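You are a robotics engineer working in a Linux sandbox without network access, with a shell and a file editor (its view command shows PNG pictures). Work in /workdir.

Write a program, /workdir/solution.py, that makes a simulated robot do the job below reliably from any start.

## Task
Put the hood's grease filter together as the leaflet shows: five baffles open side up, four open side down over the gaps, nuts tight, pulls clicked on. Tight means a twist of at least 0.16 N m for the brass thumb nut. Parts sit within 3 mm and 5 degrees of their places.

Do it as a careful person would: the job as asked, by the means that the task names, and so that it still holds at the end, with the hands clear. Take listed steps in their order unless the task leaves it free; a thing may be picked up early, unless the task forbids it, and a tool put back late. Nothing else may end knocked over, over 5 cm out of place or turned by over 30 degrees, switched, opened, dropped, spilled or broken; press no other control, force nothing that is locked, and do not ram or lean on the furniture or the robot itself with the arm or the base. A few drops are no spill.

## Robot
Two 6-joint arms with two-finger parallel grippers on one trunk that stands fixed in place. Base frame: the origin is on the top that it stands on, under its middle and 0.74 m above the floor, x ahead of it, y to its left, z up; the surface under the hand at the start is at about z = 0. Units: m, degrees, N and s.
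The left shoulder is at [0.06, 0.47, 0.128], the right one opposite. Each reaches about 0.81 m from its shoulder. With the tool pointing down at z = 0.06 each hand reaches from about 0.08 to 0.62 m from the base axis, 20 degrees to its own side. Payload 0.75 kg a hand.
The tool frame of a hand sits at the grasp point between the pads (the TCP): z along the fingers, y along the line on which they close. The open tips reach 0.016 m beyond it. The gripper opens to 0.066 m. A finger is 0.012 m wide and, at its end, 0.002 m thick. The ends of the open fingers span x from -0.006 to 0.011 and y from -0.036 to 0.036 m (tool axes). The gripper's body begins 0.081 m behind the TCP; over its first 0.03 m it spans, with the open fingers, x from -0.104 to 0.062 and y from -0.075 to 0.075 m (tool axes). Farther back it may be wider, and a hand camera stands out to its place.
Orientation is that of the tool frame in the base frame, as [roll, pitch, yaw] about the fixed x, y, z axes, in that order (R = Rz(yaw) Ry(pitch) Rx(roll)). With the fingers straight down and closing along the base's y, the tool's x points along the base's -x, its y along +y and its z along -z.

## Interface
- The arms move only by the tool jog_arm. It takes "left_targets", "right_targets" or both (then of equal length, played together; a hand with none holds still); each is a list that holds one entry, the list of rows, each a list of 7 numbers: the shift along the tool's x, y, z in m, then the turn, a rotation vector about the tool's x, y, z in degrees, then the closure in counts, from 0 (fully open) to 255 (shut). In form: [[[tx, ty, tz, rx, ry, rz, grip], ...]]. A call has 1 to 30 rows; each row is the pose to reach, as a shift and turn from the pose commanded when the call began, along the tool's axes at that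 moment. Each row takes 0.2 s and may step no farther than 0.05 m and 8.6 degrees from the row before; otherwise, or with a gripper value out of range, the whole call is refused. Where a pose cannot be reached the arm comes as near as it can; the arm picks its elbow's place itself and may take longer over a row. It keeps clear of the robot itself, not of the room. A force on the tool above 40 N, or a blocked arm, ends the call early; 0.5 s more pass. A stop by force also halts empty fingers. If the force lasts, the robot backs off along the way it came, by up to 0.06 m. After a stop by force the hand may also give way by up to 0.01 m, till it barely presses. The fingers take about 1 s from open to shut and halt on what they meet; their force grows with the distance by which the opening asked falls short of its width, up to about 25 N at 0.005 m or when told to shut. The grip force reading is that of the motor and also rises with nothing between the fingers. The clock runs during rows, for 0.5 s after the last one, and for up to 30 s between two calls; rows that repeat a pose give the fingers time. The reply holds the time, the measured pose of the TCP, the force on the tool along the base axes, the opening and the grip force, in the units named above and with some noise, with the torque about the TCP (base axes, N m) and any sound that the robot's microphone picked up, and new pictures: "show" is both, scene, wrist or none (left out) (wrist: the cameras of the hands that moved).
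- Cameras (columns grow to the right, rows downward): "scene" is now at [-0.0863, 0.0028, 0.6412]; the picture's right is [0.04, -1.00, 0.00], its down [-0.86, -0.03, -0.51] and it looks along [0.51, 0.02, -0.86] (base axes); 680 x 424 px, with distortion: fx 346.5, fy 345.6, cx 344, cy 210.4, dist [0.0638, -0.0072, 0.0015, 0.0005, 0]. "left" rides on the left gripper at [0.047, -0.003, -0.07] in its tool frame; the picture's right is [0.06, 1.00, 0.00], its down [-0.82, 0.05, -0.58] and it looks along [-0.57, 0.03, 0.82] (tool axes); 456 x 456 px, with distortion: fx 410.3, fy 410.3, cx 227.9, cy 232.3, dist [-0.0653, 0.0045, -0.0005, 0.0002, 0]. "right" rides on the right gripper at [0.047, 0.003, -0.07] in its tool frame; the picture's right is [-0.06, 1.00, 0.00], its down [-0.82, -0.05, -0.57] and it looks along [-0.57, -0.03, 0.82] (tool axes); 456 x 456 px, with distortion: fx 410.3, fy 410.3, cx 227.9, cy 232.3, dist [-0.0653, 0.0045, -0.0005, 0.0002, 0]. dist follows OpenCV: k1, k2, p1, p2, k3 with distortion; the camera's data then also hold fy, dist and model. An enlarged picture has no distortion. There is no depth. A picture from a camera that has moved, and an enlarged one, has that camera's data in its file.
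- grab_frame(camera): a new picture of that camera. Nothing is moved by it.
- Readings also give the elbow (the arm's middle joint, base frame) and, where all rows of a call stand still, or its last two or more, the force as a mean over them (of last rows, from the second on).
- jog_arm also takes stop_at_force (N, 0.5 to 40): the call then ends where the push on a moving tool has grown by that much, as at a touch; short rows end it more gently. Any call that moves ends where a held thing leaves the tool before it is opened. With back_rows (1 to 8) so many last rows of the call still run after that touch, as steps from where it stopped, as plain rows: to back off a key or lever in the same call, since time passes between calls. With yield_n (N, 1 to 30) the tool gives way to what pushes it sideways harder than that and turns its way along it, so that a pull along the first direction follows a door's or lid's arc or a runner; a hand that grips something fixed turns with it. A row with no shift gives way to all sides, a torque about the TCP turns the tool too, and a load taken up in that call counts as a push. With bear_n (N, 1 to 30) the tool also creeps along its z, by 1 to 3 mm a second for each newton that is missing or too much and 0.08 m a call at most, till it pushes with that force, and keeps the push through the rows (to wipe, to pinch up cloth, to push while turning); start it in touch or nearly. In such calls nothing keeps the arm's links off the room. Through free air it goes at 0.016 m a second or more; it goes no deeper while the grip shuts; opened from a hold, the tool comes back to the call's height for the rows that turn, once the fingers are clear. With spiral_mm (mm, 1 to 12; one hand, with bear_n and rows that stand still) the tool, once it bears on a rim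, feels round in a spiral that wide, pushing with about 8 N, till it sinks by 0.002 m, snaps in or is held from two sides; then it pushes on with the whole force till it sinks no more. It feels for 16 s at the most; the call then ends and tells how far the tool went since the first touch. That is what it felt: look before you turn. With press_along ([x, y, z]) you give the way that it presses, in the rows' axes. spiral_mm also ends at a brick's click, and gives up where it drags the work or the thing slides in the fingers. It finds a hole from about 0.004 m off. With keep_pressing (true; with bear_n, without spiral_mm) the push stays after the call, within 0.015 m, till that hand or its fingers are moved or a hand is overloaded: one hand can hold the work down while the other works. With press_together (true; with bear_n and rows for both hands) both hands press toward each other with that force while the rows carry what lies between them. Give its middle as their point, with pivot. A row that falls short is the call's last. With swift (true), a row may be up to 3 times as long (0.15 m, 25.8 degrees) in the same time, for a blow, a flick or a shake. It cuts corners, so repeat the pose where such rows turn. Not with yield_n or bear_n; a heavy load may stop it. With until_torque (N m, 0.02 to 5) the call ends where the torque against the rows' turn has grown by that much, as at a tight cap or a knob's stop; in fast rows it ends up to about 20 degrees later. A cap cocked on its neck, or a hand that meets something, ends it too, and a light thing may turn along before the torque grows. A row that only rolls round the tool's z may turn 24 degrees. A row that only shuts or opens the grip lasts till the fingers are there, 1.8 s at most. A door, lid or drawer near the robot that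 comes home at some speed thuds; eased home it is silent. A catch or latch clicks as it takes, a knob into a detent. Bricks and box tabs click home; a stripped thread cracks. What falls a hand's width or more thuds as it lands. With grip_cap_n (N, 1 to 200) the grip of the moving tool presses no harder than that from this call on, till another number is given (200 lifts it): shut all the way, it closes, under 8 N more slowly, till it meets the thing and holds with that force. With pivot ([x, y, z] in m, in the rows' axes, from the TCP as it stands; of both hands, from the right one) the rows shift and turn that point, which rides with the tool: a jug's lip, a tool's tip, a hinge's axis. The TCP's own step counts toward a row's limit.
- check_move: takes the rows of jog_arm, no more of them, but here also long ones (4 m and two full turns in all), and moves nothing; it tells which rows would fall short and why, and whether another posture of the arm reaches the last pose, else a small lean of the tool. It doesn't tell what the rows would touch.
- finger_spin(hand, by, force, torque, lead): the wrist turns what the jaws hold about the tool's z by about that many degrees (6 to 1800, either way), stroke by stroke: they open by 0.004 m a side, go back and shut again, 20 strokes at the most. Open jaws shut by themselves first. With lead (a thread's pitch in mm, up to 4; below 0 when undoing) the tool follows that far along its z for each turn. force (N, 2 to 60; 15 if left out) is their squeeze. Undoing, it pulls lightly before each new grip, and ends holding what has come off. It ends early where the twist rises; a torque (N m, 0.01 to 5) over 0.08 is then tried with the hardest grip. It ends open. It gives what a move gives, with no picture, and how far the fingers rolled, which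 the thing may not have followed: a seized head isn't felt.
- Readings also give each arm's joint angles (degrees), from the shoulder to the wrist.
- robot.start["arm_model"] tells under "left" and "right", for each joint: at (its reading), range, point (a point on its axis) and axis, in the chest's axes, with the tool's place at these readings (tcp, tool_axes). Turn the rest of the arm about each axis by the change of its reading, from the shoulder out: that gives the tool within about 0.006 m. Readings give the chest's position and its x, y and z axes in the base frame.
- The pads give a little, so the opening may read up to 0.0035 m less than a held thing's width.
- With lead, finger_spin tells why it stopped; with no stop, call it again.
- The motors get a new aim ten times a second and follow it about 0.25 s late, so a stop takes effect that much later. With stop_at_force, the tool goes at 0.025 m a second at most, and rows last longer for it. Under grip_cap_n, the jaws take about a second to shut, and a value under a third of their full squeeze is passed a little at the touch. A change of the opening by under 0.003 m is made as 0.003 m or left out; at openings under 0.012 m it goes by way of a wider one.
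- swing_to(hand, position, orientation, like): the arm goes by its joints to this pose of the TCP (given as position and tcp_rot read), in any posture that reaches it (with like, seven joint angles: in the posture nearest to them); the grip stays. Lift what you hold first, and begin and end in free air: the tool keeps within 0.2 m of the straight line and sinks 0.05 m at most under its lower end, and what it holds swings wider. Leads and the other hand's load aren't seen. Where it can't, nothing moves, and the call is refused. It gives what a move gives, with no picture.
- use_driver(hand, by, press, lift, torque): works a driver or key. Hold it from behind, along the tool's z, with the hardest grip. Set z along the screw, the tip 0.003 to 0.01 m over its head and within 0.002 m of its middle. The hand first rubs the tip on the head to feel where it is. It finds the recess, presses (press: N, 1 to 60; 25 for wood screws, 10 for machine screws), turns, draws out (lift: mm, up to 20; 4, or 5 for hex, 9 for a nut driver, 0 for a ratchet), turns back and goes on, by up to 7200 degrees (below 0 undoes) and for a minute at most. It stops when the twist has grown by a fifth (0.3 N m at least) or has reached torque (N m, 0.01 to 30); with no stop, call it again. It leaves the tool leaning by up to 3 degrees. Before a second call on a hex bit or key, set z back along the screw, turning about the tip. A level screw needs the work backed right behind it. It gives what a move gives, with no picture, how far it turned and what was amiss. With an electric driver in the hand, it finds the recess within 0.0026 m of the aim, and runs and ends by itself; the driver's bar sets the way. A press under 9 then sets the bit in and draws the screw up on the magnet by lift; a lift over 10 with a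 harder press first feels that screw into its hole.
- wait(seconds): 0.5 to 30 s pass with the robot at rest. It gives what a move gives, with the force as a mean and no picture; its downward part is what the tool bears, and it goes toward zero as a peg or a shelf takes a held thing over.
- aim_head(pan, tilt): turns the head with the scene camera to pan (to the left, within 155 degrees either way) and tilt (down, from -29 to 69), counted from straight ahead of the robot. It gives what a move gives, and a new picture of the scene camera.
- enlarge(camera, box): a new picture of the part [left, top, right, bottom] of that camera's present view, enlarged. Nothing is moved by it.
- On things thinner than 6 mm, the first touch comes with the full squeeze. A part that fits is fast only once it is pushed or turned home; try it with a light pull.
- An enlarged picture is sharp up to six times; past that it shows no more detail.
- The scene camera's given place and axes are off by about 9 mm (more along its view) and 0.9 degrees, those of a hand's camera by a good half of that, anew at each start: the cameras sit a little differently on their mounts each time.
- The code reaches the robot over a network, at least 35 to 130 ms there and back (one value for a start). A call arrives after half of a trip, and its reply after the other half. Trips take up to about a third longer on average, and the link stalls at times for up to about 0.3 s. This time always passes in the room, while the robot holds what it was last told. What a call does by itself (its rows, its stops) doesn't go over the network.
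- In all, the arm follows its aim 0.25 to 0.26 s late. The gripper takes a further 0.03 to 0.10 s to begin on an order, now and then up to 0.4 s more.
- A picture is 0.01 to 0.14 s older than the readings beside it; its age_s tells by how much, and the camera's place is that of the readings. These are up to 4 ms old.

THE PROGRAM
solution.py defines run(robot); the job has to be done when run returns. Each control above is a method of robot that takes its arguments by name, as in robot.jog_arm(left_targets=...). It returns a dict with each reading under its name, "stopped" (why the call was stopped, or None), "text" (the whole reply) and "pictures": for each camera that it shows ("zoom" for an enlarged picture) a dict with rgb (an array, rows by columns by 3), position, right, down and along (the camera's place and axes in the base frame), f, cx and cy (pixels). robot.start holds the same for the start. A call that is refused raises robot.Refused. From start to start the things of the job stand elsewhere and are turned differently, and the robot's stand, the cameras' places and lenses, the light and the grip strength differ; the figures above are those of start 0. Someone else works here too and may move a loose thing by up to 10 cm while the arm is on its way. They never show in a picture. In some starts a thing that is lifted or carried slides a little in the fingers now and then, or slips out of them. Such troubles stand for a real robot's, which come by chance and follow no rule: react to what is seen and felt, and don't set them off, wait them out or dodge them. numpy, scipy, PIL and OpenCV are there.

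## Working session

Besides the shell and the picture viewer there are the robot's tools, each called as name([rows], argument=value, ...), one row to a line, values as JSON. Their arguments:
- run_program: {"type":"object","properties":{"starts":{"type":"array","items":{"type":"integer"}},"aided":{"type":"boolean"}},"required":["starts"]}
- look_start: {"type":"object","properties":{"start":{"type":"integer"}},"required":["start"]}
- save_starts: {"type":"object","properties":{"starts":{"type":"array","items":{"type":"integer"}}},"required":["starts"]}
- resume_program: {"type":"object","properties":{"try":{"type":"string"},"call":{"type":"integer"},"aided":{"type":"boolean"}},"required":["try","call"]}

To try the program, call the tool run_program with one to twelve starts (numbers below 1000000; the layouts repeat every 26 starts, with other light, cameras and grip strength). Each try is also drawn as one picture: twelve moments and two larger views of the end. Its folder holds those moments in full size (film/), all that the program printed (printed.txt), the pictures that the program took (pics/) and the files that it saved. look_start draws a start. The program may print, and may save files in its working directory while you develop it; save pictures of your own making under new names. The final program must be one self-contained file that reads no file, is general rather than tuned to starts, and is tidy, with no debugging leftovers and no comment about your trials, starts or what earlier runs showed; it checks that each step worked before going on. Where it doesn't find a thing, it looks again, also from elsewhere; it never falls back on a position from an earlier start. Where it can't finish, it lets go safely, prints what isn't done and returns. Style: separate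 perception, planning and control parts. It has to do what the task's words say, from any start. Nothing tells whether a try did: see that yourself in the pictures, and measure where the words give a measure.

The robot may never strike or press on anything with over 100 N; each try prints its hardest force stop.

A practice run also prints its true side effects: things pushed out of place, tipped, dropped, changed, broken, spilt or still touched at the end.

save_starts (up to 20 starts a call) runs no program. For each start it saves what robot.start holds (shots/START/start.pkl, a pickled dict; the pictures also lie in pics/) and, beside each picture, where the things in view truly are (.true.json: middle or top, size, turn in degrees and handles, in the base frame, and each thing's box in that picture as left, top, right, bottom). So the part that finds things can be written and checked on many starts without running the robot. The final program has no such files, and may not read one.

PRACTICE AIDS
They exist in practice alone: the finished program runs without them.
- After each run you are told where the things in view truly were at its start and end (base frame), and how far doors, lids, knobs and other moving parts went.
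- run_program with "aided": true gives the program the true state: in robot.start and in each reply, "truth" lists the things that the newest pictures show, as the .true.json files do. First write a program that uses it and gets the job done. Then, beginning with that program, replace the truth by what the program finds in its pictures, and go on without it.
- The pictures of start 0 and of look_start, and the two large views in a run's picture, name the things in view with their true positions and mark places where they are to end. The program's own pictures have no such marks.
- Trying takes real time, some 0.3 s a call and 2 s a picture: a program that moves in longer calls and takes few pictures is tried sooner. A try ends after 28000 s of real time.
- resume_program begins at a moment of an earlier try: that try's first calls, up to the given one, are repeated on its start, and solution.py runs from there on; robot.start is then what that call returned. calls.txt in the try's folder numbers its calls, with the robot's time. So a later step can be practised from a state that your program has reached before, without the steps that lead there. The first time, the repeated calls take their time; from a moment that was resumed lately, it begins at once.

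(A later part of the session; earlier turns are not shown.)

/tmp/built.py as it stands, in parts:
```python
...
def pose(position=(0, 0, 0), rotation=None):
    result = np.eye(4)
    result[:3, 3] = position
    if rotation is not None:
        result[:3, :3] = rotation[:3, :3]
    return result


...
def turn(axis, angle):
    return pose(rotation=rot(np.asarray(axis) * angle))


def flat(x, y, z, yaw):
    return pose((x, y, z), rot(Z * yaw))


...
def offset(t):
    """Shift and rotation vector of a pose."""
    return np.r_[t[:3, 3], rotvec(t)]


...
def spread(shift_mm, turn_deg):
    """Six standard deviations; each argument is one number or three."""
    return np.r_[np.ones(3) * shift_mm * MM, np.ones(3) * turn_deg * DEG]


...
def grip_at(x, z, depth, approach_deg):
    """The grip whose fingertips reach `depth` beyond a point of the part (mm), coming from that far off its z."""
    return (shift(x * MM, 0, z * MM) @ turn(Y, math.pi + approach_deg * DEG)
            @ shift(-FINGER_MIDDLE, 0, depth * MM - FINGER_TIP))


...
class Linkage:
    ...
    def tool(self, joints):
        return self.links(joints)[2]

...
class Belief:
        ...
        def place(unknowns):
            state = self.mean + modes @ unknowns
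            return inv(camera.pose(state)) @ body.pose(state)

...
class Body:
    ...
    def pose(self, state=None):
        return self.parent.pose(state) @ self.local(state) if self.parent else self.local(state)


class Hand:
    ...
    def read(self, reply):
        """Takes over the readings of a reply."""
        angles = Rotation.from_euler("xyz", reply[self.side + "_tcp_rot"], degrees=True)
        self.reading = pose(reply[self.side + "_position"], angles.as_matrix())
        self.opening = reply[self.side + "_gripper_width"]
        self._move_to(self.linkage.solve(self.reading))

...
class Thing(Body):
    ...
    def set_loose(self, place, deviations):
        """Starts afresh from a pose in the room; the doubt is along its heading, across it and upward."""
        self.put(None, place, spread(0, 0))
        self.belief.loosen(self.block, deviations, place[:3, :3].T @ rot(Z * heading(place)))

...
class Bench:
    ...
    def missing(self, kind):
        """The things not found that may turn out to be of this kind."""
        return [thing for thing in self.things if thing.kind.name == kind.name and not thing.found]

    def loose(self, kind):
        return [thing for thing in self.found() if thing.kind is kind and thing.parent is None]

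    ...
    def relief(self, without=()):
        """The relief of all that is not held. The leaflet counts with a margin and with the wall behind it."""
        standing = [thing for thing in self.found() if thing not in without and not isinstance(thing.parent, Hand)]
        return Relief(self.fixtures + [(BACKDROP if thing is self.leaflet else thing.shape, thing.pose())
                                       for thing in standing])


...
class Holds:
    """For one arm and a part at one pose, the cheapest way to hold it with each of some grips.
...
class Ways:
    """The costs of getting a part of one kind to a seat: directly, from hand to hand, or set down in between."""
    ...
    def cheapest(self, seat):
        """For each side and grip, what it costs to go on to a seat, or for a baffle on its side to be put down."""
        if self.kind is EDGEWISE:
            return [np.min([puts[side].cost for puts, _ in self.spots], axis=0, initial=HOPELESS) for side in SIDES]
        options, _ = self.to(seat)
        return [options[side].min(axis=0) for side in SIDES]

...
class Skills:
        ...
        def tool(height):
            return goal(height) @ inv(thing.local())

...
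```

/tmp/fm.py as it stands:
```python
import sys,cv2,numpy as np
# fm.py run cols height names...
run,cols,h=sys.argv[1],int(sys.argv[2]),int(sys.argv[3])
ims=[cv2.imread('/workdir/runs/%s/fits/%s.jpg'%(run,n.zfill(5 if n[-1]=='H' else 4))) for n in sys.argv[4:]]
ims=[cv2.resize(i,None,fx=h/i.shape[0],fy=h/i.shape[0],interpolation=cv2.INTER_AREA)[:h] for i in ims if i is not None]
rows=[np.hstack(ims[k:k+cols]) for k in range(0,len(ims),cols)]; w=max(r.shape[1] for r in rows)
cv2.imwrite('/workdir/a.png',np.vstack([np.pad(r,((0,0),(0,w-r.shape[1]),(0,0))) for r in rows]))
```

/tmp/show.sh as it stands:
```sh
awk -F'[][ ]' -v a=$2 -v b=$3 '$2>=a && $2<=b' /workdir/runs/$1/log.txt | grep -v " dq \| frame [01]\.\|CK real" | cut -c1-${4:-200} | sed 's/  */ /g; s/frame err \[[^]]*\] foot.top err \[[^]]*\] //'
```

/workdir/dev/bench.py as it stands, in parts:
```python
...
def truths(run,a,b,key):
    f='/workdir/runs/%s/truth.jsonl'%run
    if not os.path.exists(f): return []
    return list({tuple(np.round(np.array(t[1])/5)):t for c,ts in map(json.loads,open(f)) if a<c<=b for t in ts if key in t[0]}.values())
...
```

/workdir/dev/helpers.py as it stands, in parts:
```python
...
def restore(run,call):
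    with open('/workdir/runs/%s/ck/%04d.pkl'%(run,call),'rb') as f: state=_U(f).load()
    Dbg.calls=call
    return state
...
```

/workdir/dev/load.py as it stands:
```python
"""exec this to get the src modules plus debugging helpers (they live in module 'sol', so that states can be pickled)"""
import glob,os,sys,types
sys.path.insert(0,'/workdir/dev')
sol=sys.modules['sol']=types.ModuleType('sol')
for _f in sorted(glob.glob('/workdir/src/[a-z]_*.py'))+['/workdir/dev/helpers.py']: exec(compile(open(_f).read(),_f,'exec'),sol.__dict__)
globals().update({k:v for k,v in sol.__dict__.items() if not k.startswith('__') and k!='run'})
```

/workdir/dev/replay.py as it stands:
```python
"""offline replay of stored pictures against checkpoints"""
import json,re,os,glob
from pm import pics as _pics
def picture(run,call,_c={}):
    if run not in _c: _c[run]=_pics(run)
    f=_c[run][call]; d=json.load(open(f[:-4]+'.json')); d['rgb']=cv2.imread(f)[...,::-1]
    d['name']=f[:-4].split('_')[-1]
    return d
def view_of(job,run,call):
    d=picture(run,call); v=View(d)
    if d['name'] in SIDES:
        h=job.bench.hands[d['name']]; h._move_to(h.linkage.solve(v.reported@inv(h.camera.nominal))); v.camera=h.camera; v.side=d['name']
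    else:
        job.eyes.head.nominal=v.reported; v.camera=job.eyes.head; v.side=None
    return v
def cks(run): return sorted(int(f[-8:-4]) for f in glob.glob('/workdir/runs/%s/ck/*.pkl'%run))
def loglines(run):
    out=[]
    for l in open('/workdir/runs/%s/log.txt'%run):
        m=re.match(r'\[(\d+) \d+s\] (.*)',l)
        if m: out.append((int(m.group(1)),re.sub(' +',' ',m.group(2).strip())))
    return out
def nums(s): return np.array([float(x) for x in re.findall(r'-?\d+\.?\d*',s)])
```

View /workdir/a.png

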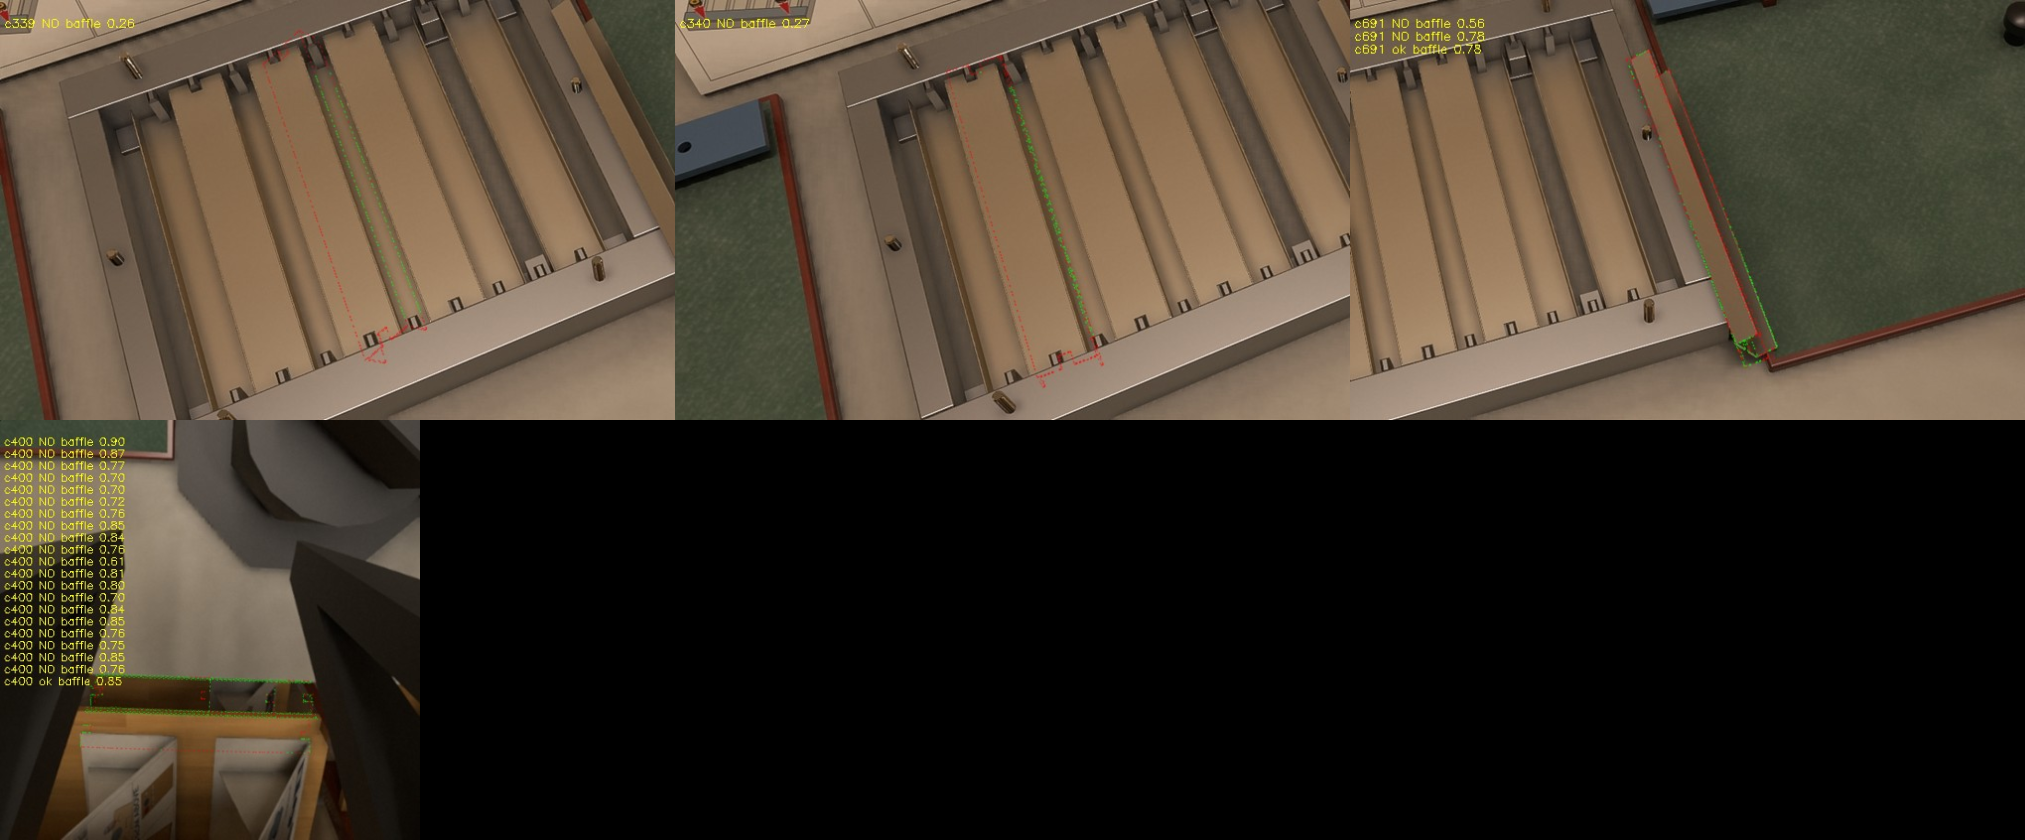

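```bash
cd /workdir/dev; export OMP_NUM_THREADS=1 OPENBLAS_NUM_THREADS=1; python3 bench.py 51 -v 2>&1 | sed 's/  */ /g' | cut -c1-210 | head -70; grep -n "try baffle (.* -7[0-9][0-9] " ../runs/040_start230/log.txt | head; grep -n "try baffle (.* -7[0-9][0-9] " ../runs/040_start209/log.txt | head -3
```

```text
[1 0s] ok H frame 0.85 ext 293 u 0.3 [ 0. 0.1 -0. 0. -0. 0. ] of 0.85/138 (#0)
[2 0s] cands baffle 0.45(324 30 0) 0.44(337 31 2) 0.43(337 85 0) 0.43(297 -114 2) 0.43(324 -12 2) 0.42(204 -29 -88) 0.42(325 -53 0) 0.42(339 -12 0) 0.42(322 78 0)
[3 0s] try baffle (310 28 33.0 yaw 0.0 tilt 1.2)
[4 0s] NO H baffle 0.28/p0.11 ext 63 u 1.6 [10.6 5.8 1.6 -7.1 0.3 -1.2] of 0.25/-14 0.28/-9 0.22/-26 0.23/-16 0.28/-8 0.28/-18 (#4)
[4 0s] try baffle (322 81 35.0 yaw 0.0 tilt 0.0)
[5 0s] NO H baffle 0.25/p0.10 ext 66 u 1.7 [-1.5 10. 7. -0.5 0.2 -1.4] of 0.21/-21 0.24/-16 0.22/-22 0.21/-19 0.25/-10 0.18/-15 (#4)
[5 0s] try baffle (290 -113 24.0 yaw 2.0 tilt 8.9)
[6 0s] NO H baffle 0.33/p0.55 ext 68 u 1.8 [17.2 0.2 -5.5 -2. -4. 0.7] of 0.32/-8 0.33/-6 0.21/-17 0.19/-20 0.37/-10 0.32/-11 0.23/-14 (#1)
[6 0s] try baffle (310 -13 33.0 yaw 2.0 tilt 1.2)
[7 0s] NO H baffle 0.28/p0.17 ext 91 u 1.6 [ 1.8 -2.1 0.2 -4.3 -0.6 1.1] of 0.24/-18 0.28/-11 0.25/-28 0.23/-25 0.19/-20 0.25/-26 (#1)
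[7 0s] try baffle (193 -29 35.0 yaw -88.0 tilt 0.0)
[8 0s] NO H baffle 0.20/p0.35 ext 73 u 2.6 [-3.7 -2.4 -3.1 4.1 -8.1 0.1] of 0.12/-26 0.15/-18 0.14/-29 0.13/-28 0.20/-18 0.16/-25 (#4)
[8 0s] try baffle (314 -52 30.0 yaw 0.0 tilt 2.9)
[9 0s] NO H baffle 0.39/p0.17 ext 61 u 1.2 [10.2 -3.3 -1.7 1.8 0.1 -1.1] of 0.31/-7 0.39/-0 0.37/-1 0.19/-22 0.29/-13 0.21/-18 0.16/-18 (#1)
[9 0s] try baffle (436 -259 29.0 yaw 90.0 tilt 0.3)
[9 0s] NO H baffle 0.76/p0.35 ext 89 u 4.3 [ 0.4 12.6 -16.8 23. -0.2 0.7] of 0.38/-4 0.37/-4 0.40/-1 0.39/-1 0.63/3 0.76/21 0.37/-2 0.33/-7 0.43/2 0.42/2 0.52/-2 0.53/1 (#5)
[9 0s] try baffle (421 -267 18.0 yaw 90.3 tilt 0.3)
[10 0s] NO H baffle 0.54/p0.32 ext 81 u 1.9 [11.7 -4.8 4. -3.9 -0. -0.3] of 0.35/-7 0.40/-2 0.39/-3 0.39/-2 0.54/11 0.43/4 0.40/-2 0.43/1 0.44/-7 0.34/-12 0.36/-4 0.35/-5 (#4)
[10 0s] try baffle (295 -80 25.0 yaw 2.0 tilt 7.2)
[11 0s] NO H baffle 0.23/p0.09 ext 68 u 1.4 [16.2 1.3 -2.5 0.3 0.5 1.5] of 0.19/-21 0.23/-12 0.21/-20 0.22/-17 0.19/-14 0.21/-13 (#1)
[11 0s] try baffle (326 -113 23.0 yaw 0.0 tilt 6.5)
[12 0s] NO H baffle 0.42/p0.73 ext 48 u 0.7 [ 0.2 -3.4 -0. -1.1 0.2 0.6] of 0.42/2 0.42/2 0.24/-11 0.26/-11 0.29/-10 0.28/-12 0.27/-8 (#0)
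[12 0s] try baffle (192 42 35.0 yaw 90.0 tilt 0.0)
[13 0s] NO H baffle 0.10/p0.06 ext 79 u 0.7 [-3.5 -3.5 0.4 -0.2 -0.6 -0.8] of 0.08/-30 0.10/-22 0.05/-32 0.11/-26 0.10/-23 0.08/-25 (#1)
[13 0s] try baffle (439 16 35.0 yaw 90.0 tilt 0.0)
[14 0s] NO H baffle 0.14/p0.00 ext 23 u 1.2 [12.9 4.9 -4.1 -0.9 0.5 0.1] of 0.15/-14 0.20/-8 0.14/-6 0.19/-8 0.20/-9 0.10/-9 (#2)
[14 0s] try baffle (436 -332 29.0 yaw 90.0 tilt 0.3)
[14 0s] NO H baffle 0.82/p0.16 ext 84 u 4.3 [ 0.6 11.9 -16.8 23. -0.1 0.3] of 0.37/-3 0.34/-5 0.24/-12 0.49/-7 0.82/24 0.30/-9 0.37/-3 0.50/8 0.66/8 0.67/11 (#4)
[14 0s] try baffle (420 -335 20.0 yaw 90.8 tilt 2.9)
[15 0s] NO H baffle 0.50/p0.32 ext 90 u 0.8 [ 1. -1.3 4. -0. -0.4 -0.4] of 0.39/-2 0.43/-1 0.29/-13 0.44/4 0.50/11 0.40/-3 0.44/2 0.37/-13 0.51/-1 0.36/-2 0.37/-1 (#4)
[15 0s] try baffle (287 75 33.0 yaw 0.0 tilt 1.3)
[16 0s] NO H baffle 0.25/p0.20 ext 74 u 1.3 [-2.1 5.6 1.7 1.2 3.2 0.8] of 0.21/-21 0.21/-18 0.24/-22 0.22/-18 0.25/-11 0.16/-18 (#4)
[16 0s] try baffle (328 117 24.0 yaw 2.0 tilt 6.2)
[16 0s] NO H baffle 0.33/p0.37 ext 55 u 1.3 [-10.6 -2.7 0.9 -0.6 1.3 -1.7] of 0.33/-4 0.27/-11 0.32/-8 0.33/-9 0.22/-16 0.30/-5 (#0)
[16 0s] cands baffle 0.50(424 -251 90) 0.49(424 -342 90) 0.47(336 105 0) 0.46(328 148 0) 0.46(337 54 2) 0.45(325 -44 0) 0.45(337 -44 0) 0.44(303 -44 0) 0.43(337 7 2)
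[17 0s] try baffle (407 -243 25.0 yaw 90.0 tilt 0.0)
[17 0s] NO H baffle 0.73/p0.35 ext 88 u 2.9 [ 0.6 16.2 0. -10.8 -0.9 -3.3] of 0.39/-1 0.38/-2 0.52/9 0.45/3 0.41/-8 0.48/6 0.67/15 0.48/-1 0.69/22 0.73/25 0.38/-11 0.44/-2 (#9)
[17 0s] try baffle (423 -255 31.0 yaw 91.1 tilt 0.4)
[17 0s] NO H baffle 0.74/p0.37 ext 88 u 1.7 [ -2.1 -1.1 1.6 -11. 0.8 0.8] of 0.42/-2 0.42/-2 0.51/8 0.48/4 0.43/-17 0.51/-8 0.48/3 0.48/3 0.73/28 0.74/30 0.27/-15 (#9)
[17 0s] try baffle (423 -259 32.0 yaw 92.0 tilt 3.5)
[18 0s] NO H baffle 0.73/p0.31 ext 87 u 1.9 [ -2. -2.1 1.4 -11. 2.2 1.5] of 0.42/-5 0.43/-3 0.49/2 0.49/2 0.35/-6 0.66/18 0.47/2 0.58/10 0.73/28 0.27/-15 (#8)
[18 0s] try baffle (407 -331 25.0 yaw 90.0 tilt 0.0)
[18 0s] NO H baffle 0.75/p0.19 ext 85 u 2.6 [ 1.3 15.4 0.4 -10.9 -0.6 -0.1] of 0.38/-4 0.29/-7 0.42/-1 0.55/11 0.42/-5 0.60/9 0.65/15 0.66/16 0.50/3 0.75/27 0.39/-6 0.34/-8 (#9)
[18 0s] try baffle (422 -319 31.0 yaw 89.8 tilt 0.3)
[18 0s] NO H baffle 0.77/p0.00 ext 82 u 1.6 [ 0.3 -0.4 0.2 -10.9 -0.1 -0.1] of 0.29/-12 0.43/-0 0.54/10 0.23/-18 0.67/18 0.68/19 0.50/6 0.77/30 0.23/-24 (#7)
[18 0s] try baffle (424 -319 31.0 yaw 91.6 tilt 0.4)
[19 0s] NO H baffle 0.71/p0.14 ext 89 u 1.8 [ 0.1 -0.6 0.8 -10.9 1.7 2.6] of 0.23/-15 0.43/-3 0.49/3 0.25/-16 0.63/16 0.66/17 0.53/6 0.71/27 0.20/-26 (#7)
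[19 0s] try baffle (310 97 42.0 yaw 0.0 tilt 1.2)
[20 0s] NO H baffle 0.51/p0.18 ext 47 u 2.4 [ 1.9 4.3 -1.6 -15.4 -1.2 1.5] of 0.30/-17 0.34/-7 0.36/-5 0.51/2 0.34/-9 0.31/-14 0.43/-1 0.47/-1 (#3)
[20 0s] try baffle (302 137 44.0 yaw 0.0 tilt 0.0)
[21 0s] NO H baffle 0.45/p0.09 ext 52 u 3.2 [ -0.5 -20.5 -3.5 12.9 -0.3 0.8] of 0.40/-6 0.45/-3 0.39/-9 0.28/-14 0.24/-16 0.24/-17 0.24/-15 0.13/-24 (#1)
[21 0s] try baffle (311 49 42.0 yaw 2.0 tilt 1.4)
[22 0s] NO H baffle 0.43/p0.08 ext 62 u 2.2 [ 2.1 -15.6 -1.1 6.6 -0.1 0.8] of 0.30/-9 0.45/-1 0.43/-0 0.19/-14 0.37/-4 0.42/-1 0.16/-15 0.15/-15 (#2)
[22 0s] try baffle (306 -43 33.0 yaw 0.0 tilt 6.8)
[23 0s] NO H baffle 0.30/p0.09 ext 91 u 0.8 [ 0.6 -2.5 0.4 -1.1 -1.9 -0.9] of 0.23/-11 0.30/-8 0.27/-12 0.15/-27 0.14/-21 0.23/-16 (#1)
[23 0s] try baffle (317 6 33.0 yaw 2.0 tilt 0.7)
[24 0s] NO H baffle 0.50/p0.22 ext 63 u 2.0 [-1.1 14.5 0.7 3.2 -0.9 -1. ] of 0.40/-1 0.50/5 0.35/-7 0.44/0 0.23/-12 0.35/-4 0.35/-7 0.23/-15 0.32/-8 (#1)
[24 0s] try baffle (263 -132 49.0 yaw 2.0 tilt 4.2)
[24 0s] NO H baffle 0.44/p0.67 ext 63 u 2.6 [ 2.1 -4.5 -3.2 -7.3 7.6 -0.4] of 0.44/-1 0.43/-1 0.40/-2 0.40/-2 0.26/-11 0.33/-10 0.37/-4 0.36/-5 0.31/-10 (#0)
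51 040_start231 333 baffle views 24 37s MISSING
90:[61 109s]   try baffle (-3 -746 7.0 yaw 0.0 tilt 0.0)
948:[411 586s]   try baffle (49 -753 7.0 yaw 0.0 tilt 0.0)
952:[413 586s]   try baffle (31 -717 7.0 yaw 0.0 tilt 0.0)
954:[414 586s]   try baffle (49 -753 7.0 yaw 0.0 tilt 0.0)
961:[419 595s]   try baffle (49 -753 7.0 yaw 0.0 tilt 0.0)
965:[421 595s]   try baffle (31 -717 7.0 yaw 0.0 tilt 0.0)
967:[422 595s]   try baffle (49 -753 7.0 yaw 0.0 tilt 0.0)
969:[423 595s]   try baffle (31 -717 7.0 yaw 0.0 tilt 0.0)
974:[425 595s]   try baffle (38 -725 16.0 yaw 2.0 tilt 0.0)
976:[425 595s]   try baffle (30 -747 16.0 yaw 1.9 tilt 0.0)
92:[60 126s]   try baffle (-7 -748 7.0 yaw 0.0 tilt 0.0)
887:[399 618s]   try baffle (52 -753 7.0 yaw 0.0 tilt 0.0)
889:[400 618s]   try baffle (39 -718 7.0 yaw 0.0 tilt 0.0)
```

```bash
cd /workdir/dev; export OMP_NUM_THREADS=1 OPENBLAS_NUM_THREADS=1; sh /tmp/show.sh 040_start231 688 692 200 | cut -c1-200; ls ../runs/040_start231/ck | tail -12 | tr '\n' ' '; cat > /tmp/w1.py <<'E'
exec(open('/workdir/dev/bench.py').read().split("if __name__")[0])
run='040_start231'; K=cks(run); job=restore(run,min(k for k in K if k>691)); Dbg.robot=None
print(P(job.bench.frame.pose()),[P(m.pose()) for m in job.bench.loose(MATS)])
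t=job.bench.missing(BAFFLES)[0]; print(t.kind is EDGEWISE,P(t.pose()),t.pose()[:3,:3].round(2))
print(truths(run,333,700,'baffle')[-6:],truths(run,333,700,'frame'))
t.found=True; rel=job.bench.relief([t])
for side in SIDES:
    h=Holds(job.bench.hands[side],t.kind,t.pose(),t.kind.grips,rel,PICKING+CRAMPED); print(side,h.cost.min())
E
python3 /tmp/w1.py
```

```text
[688 1357s] try baffle (294 139 51.0 yaw 2.0 tilt 4.2)
[688 1357s] NO H baffle 0.28/p0.35 ext 67 u 2.7 [ 6.4 6. 4. -6.5 -7.9 -0.4] of 0.22/-13 0.28/-12 0.25/-12 0.28/-15 0.19/-15 0.18/-21 (#1)
[689 1357s] try baffle (402 377 25.0 yaw 90.0 tilt 0.0)
[689 1357s] NO H baffle 0.78/p0.00 ext 80 u 2.8 [ -2. 18. 1.6 -10.1 -0.2 -0.1] of 0.42/2 0.45/4 0.51/8 0.57/13 0.47/1 0.61/10 0.62/14 0.63/16 0.61/17 0.78/27 0.42/-6 0.48/5 (#9)
[689 1357s] try baffle (418 362 32.0 yaw 90.1 tilt 0.4)
[689 1357s] NO H baffle 0.68/p0.20 ext 91 u 1.6 [ -2.7 1.1 -0.1 -10.1 -0.6 -1.6] of 0.38/-5 0.40/-3 0.47/4 0.59/14 0.47/-11 0.62/-0 0.64/21 0.48/4 0.66/25 0.68/26 0.27/-24 (#9)
[689 1357s] try baffle (420 364 32.0 yaw 91.5 tilt 0.3)
[689 1357s] NO H baffle 0.73/p0.36 ext 86 u 1.6 [ -0.7 -1.7 1.8 -10.1 0.8 0.7] of 0.24/-13 0.51/6 0.59/12 0.26/-12 0.62/20 0.49/5 0.49/7 0.73/29 0.29/-21 (#7)
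[690 1357s] try baffle (262 -130 49.0 yaw 2.0 tilt 4.2)
[690 1357s] NO H baffle 0.59/p0.74 ext 63 u 3.0 [ 3.6 6.9 4.1 -11.2 -8. 0.1] of 0.35/-6 0.59/7 0.58/6 0.40/-3 0.41/-2 0.40/-3 0.35/-6 0.40/-4 0.49/2 0.32/-6 (#1)
[690 1357s] try baffle (290 -149 16.0 yaw 1.1 tilt 0.0)
[690 1357s] NO H baffle 0.76/p0.91 ext 60 u 0.8 [-6.1 -0.5 1.9 0.3 -0.4 -0.4] of 0.61/6 0.33/-3 0.60/7 0.61/9 0.42/1 0.23/-6 0.76/22 0.48/4 0.51/8 0.37/-8 0.25/-12 (#6)
[690 1357s] try baffle (286 -149 16.0 yaw 0.9 tilt 0.0)
[690 1357s] NO H baffle 0.55/p0.81 ext 76 u 1.0 [-1.6 -2.1 1.4 2.4 -0.7 -1.6] of 0.54/4 0.30/-6 0.47/-0 0.51/3 0.36/-8 0.42/-5 0.55/12 0.41/1 0.31/-5 0.38/-4 0.37/-4 (#6)
[691 1357s] try baffle (262 -130 49.0 yaw 2.0 tilt 4.2)
[691 1357s] NO H baffle 0.56/p0.59 ext 61 u 3.0 [ 3. -7.2 -3.1 -11. 8.1 -0.3] of 0.56/5 0.53/3 0.55/4 0.47/-1 0.46/1 0.44/-0 0.38/-5 0.30/-10 0.39/-5 0.46/-0 0.33/-6 (#0)
[691 1357s] try baffle (290 -150 16.0 yaw 0.9 tilt 0.0)
[691 1357s] NO H baffle 0.78/p0.88 ext 58 u 0.8 [-6.2 0.1 2. 0.5 -0.5 -0.2] of 0.45/-2 0.72/5 0.61/7 0.63/10 0.30/-9 0.78/23 0.59/8 0.53/8 0.38/-8 0.29/-11 (#5)
[691 1357s] try baffle (286 -149 16.0 yaw 1.0 tilt 0.0)
[691 1357s] ok H baffle 0.78/p0.88 ext 58 u 0.8 [-6.2 0.1 2. 0.5 -0.5 -0.2] of 0.47/2 0.27/-7 0.52/2 0.54/5 0.35/-9 0.78/20 0.55/7 0.52/7 0.37/-3 0.29/-9 (#10)
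[691 1357s] SETBACK no baffle is to be seen that can be taken and brought to its seat
0485.pkl 0508.pkl 0517.pkl 0520.pkl 0529.pkl 0569.pkl 0572.pkl 0594.pkl 0635.pkl 0655.pkl 0691.pkl 0716.pkl (325 9 -0.0 yaw 1.0 tilt 0.1) ['(316 345 -0.0 yaw 0.3 tilt 0.0)', '(319 -303 0.0 yaw 0.2 tilt 0.0)']
True (179 -33 16.0 yaw -88.0 tilt 0.0) [[ 0.03  1.    0.  ]
 [-1.    0.03  0.  ]
 [ 0.    0.    1.  ]]
[['filter baffle', [325.0, 7.0, 11.0], -89.0, 0], ['filter baffle', [279.0, -148.0, 23.0], -90.0, 63], ['filter baffle', [326.0, -40.0, 11.0], -89.0, 0], ['filter baffle', [326.0, -16.0, 17.0], 91.0, 180], ['filter baffle', [324.0, 103.0, 11.0], 91.0, 0], ['baffle board', [320.0, 345.0, 9.0], -90.0, 0]] [['filter frame', [325.0, 7.0, 25.0], -89.0, 0]]
left 1000.0000001937796
right 1000.0000001937796
```

```bash
cd /workdir/dev; export OMP_NUM_THREADS=1 OPENBLAS_NUM_THREADS=1; cat > /tmp/w1.py <<'E'
exec(open('/workdir/dev/bench.py').read().split("if __name__")[0])
run='040_start231'; K=cks(run); job=restore(run,min(k for k in K if k>691)); Dbg.robot=None
t=job.bench.missing(BAFFLES)[0]; t.kind=EDGEWISE; t.found=True
for z in (23,20):
  t.set_loose(flat(0.279,-0.146,z*MM,1*DEG)@turn(X,-27*DEG),spread(0,0)); rel=job.bench.relief([t])
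  for depth in (11,8,6,4):
    grips=np.array([s @ grip_at(x, 16, depth, lean) for s in HALF_TURNS for x in range(-45, 46, 15) for lean in LEANS])
    for side in SIDES:
        h=Holds(job.bench.hands[side],t.kind,t.pose(),grips,rel,PICKING+CRAMPED); k=h.cost.argmin(); print(z,depth,side,'%.1f'%h.cost[k],h.play[k],mmd(offset(inv(h.place[k])@h.tool[k]@turn(Y,math.pi))))
w=Ways(job.bench,EDGEWISE,EDGEWISE.grips); print([c.min() for c in w.cheapest(None)])
E
python3 /tmp/w1.py
```

```text
23 11 left 10.7 0.008 [-11.   -1.8  25.9   7.   -0.   -0. ]
23 11 right 10.5 0.008 [ 4.  -1.8 25.9  7.  -0.  -0. ]
23 8 left 7.8 0.008 [-11.   -1.5  25.9   7.   -0.   -0. ]
23 8 right 5.2 0.014 [ 4.  -2.9 25.6 14.  -0.   0. ]
23 6 left 2.4 0.014 [-11.   -1.5  27.9   7.   -0.   -0. ]
23 6 right 2.2 0.014 [ 4.  -1.5 27.9  7.  -0.  -0. ]
23 4 left 1.5 0.014 [-11.   -1.5  29.9   7.   -0.   -0. ]
23 4 right 1.3 0.014 [ 4.  -1.5 29.9  7.  -0.  -0. ]
20 11 left 1000.0 0.014 [  0.    1.5  24.   -6.8 -30.   -1.8]
20 11 right 1000.0 0.014 [  0.    1.5  24.   -6.8 -30.   -1.8]
20 8 left 1000.0 0.014 [  0.5   2.9  26.4 -13.9 -19.9  -2.4]
20 8 right 11.8 0.008 [ 26.   -1.8  28.9   0.  -11.  179.7]
20 6 left 9.9 0.008 [-11.   -1.8  30.9   7.   -0.   -0. ]
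20 6 right 9.8 0.008 [ 4.  -1.8 30.9  7.  -0.  -0. ]
20 4 left 7.4 0.008 [-11.   -1.5  29.9   7.   -0.   -0. ]
20 4 right 4.9 0.014 [ 4.  -2.9 29.6 14.  -0.   0. ]
[np.float64(1.5708230854342773), np.float64(1.5721223163377485)]
```

```bash
cd /workdir; grep -n -A14 -E "PICK .*\((5[0-9][0-9]|6[0-9][0-9]) " runs/039_start202/log.txt | grep -E "PICK|baffle|SETBACK" | sed 's/  */ /g' | cut -c1-170 | head -30; sh /tmp/show.sh 040_start230 454 457; python3 /tmp/fm.py 040_start230 3 456 456 454H 414H
```

```text
1063:[504 902s] PICK thumb nut play 14 [ 121. -100.] right (566 -185 6.4 yaw 0.0 tilt 0.7) grip [ 2.3 0. 13.9 -0. -7.5 0. ] 1.5s
[454 639s] try baffle (606 241 7.0 yaw -68.0 tilt 0.0)
[454 639s] ok H baffle 0.83/p0.78 ext 107 u 0.6 [-0. 2.9 0.1 0. 0. -0.8] of 0.82/46 0.83/48 0.71/29 0.72/30 (#1)
[454 639s] PICK upper baffle play 14 [ 0. 72.] left (609 242 7.1 yaw -68.8 tilt 0.0) grip [-26. 0. 13. 0. -0. -0.] 0.6s
[456 653s] try baffle (609 242 7.1 yaw -68.8 tilt 0.0)
[456 653s] NO w baffle 0.79/p0.53 ext 40 u 1.2 [-0.4 -0.1 1.7 -0.2 -0. 0.1] of 0.52/12 0.52/12 0.78/14 0.79/15 (#3)
[456 653s] SETBACK the baffle isn't where it was
[457 655s] slid l 157 [-0.8 -0.5 -3.3 -1.5 -4.1 -0.1] [ 4. -2. -2.]
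```

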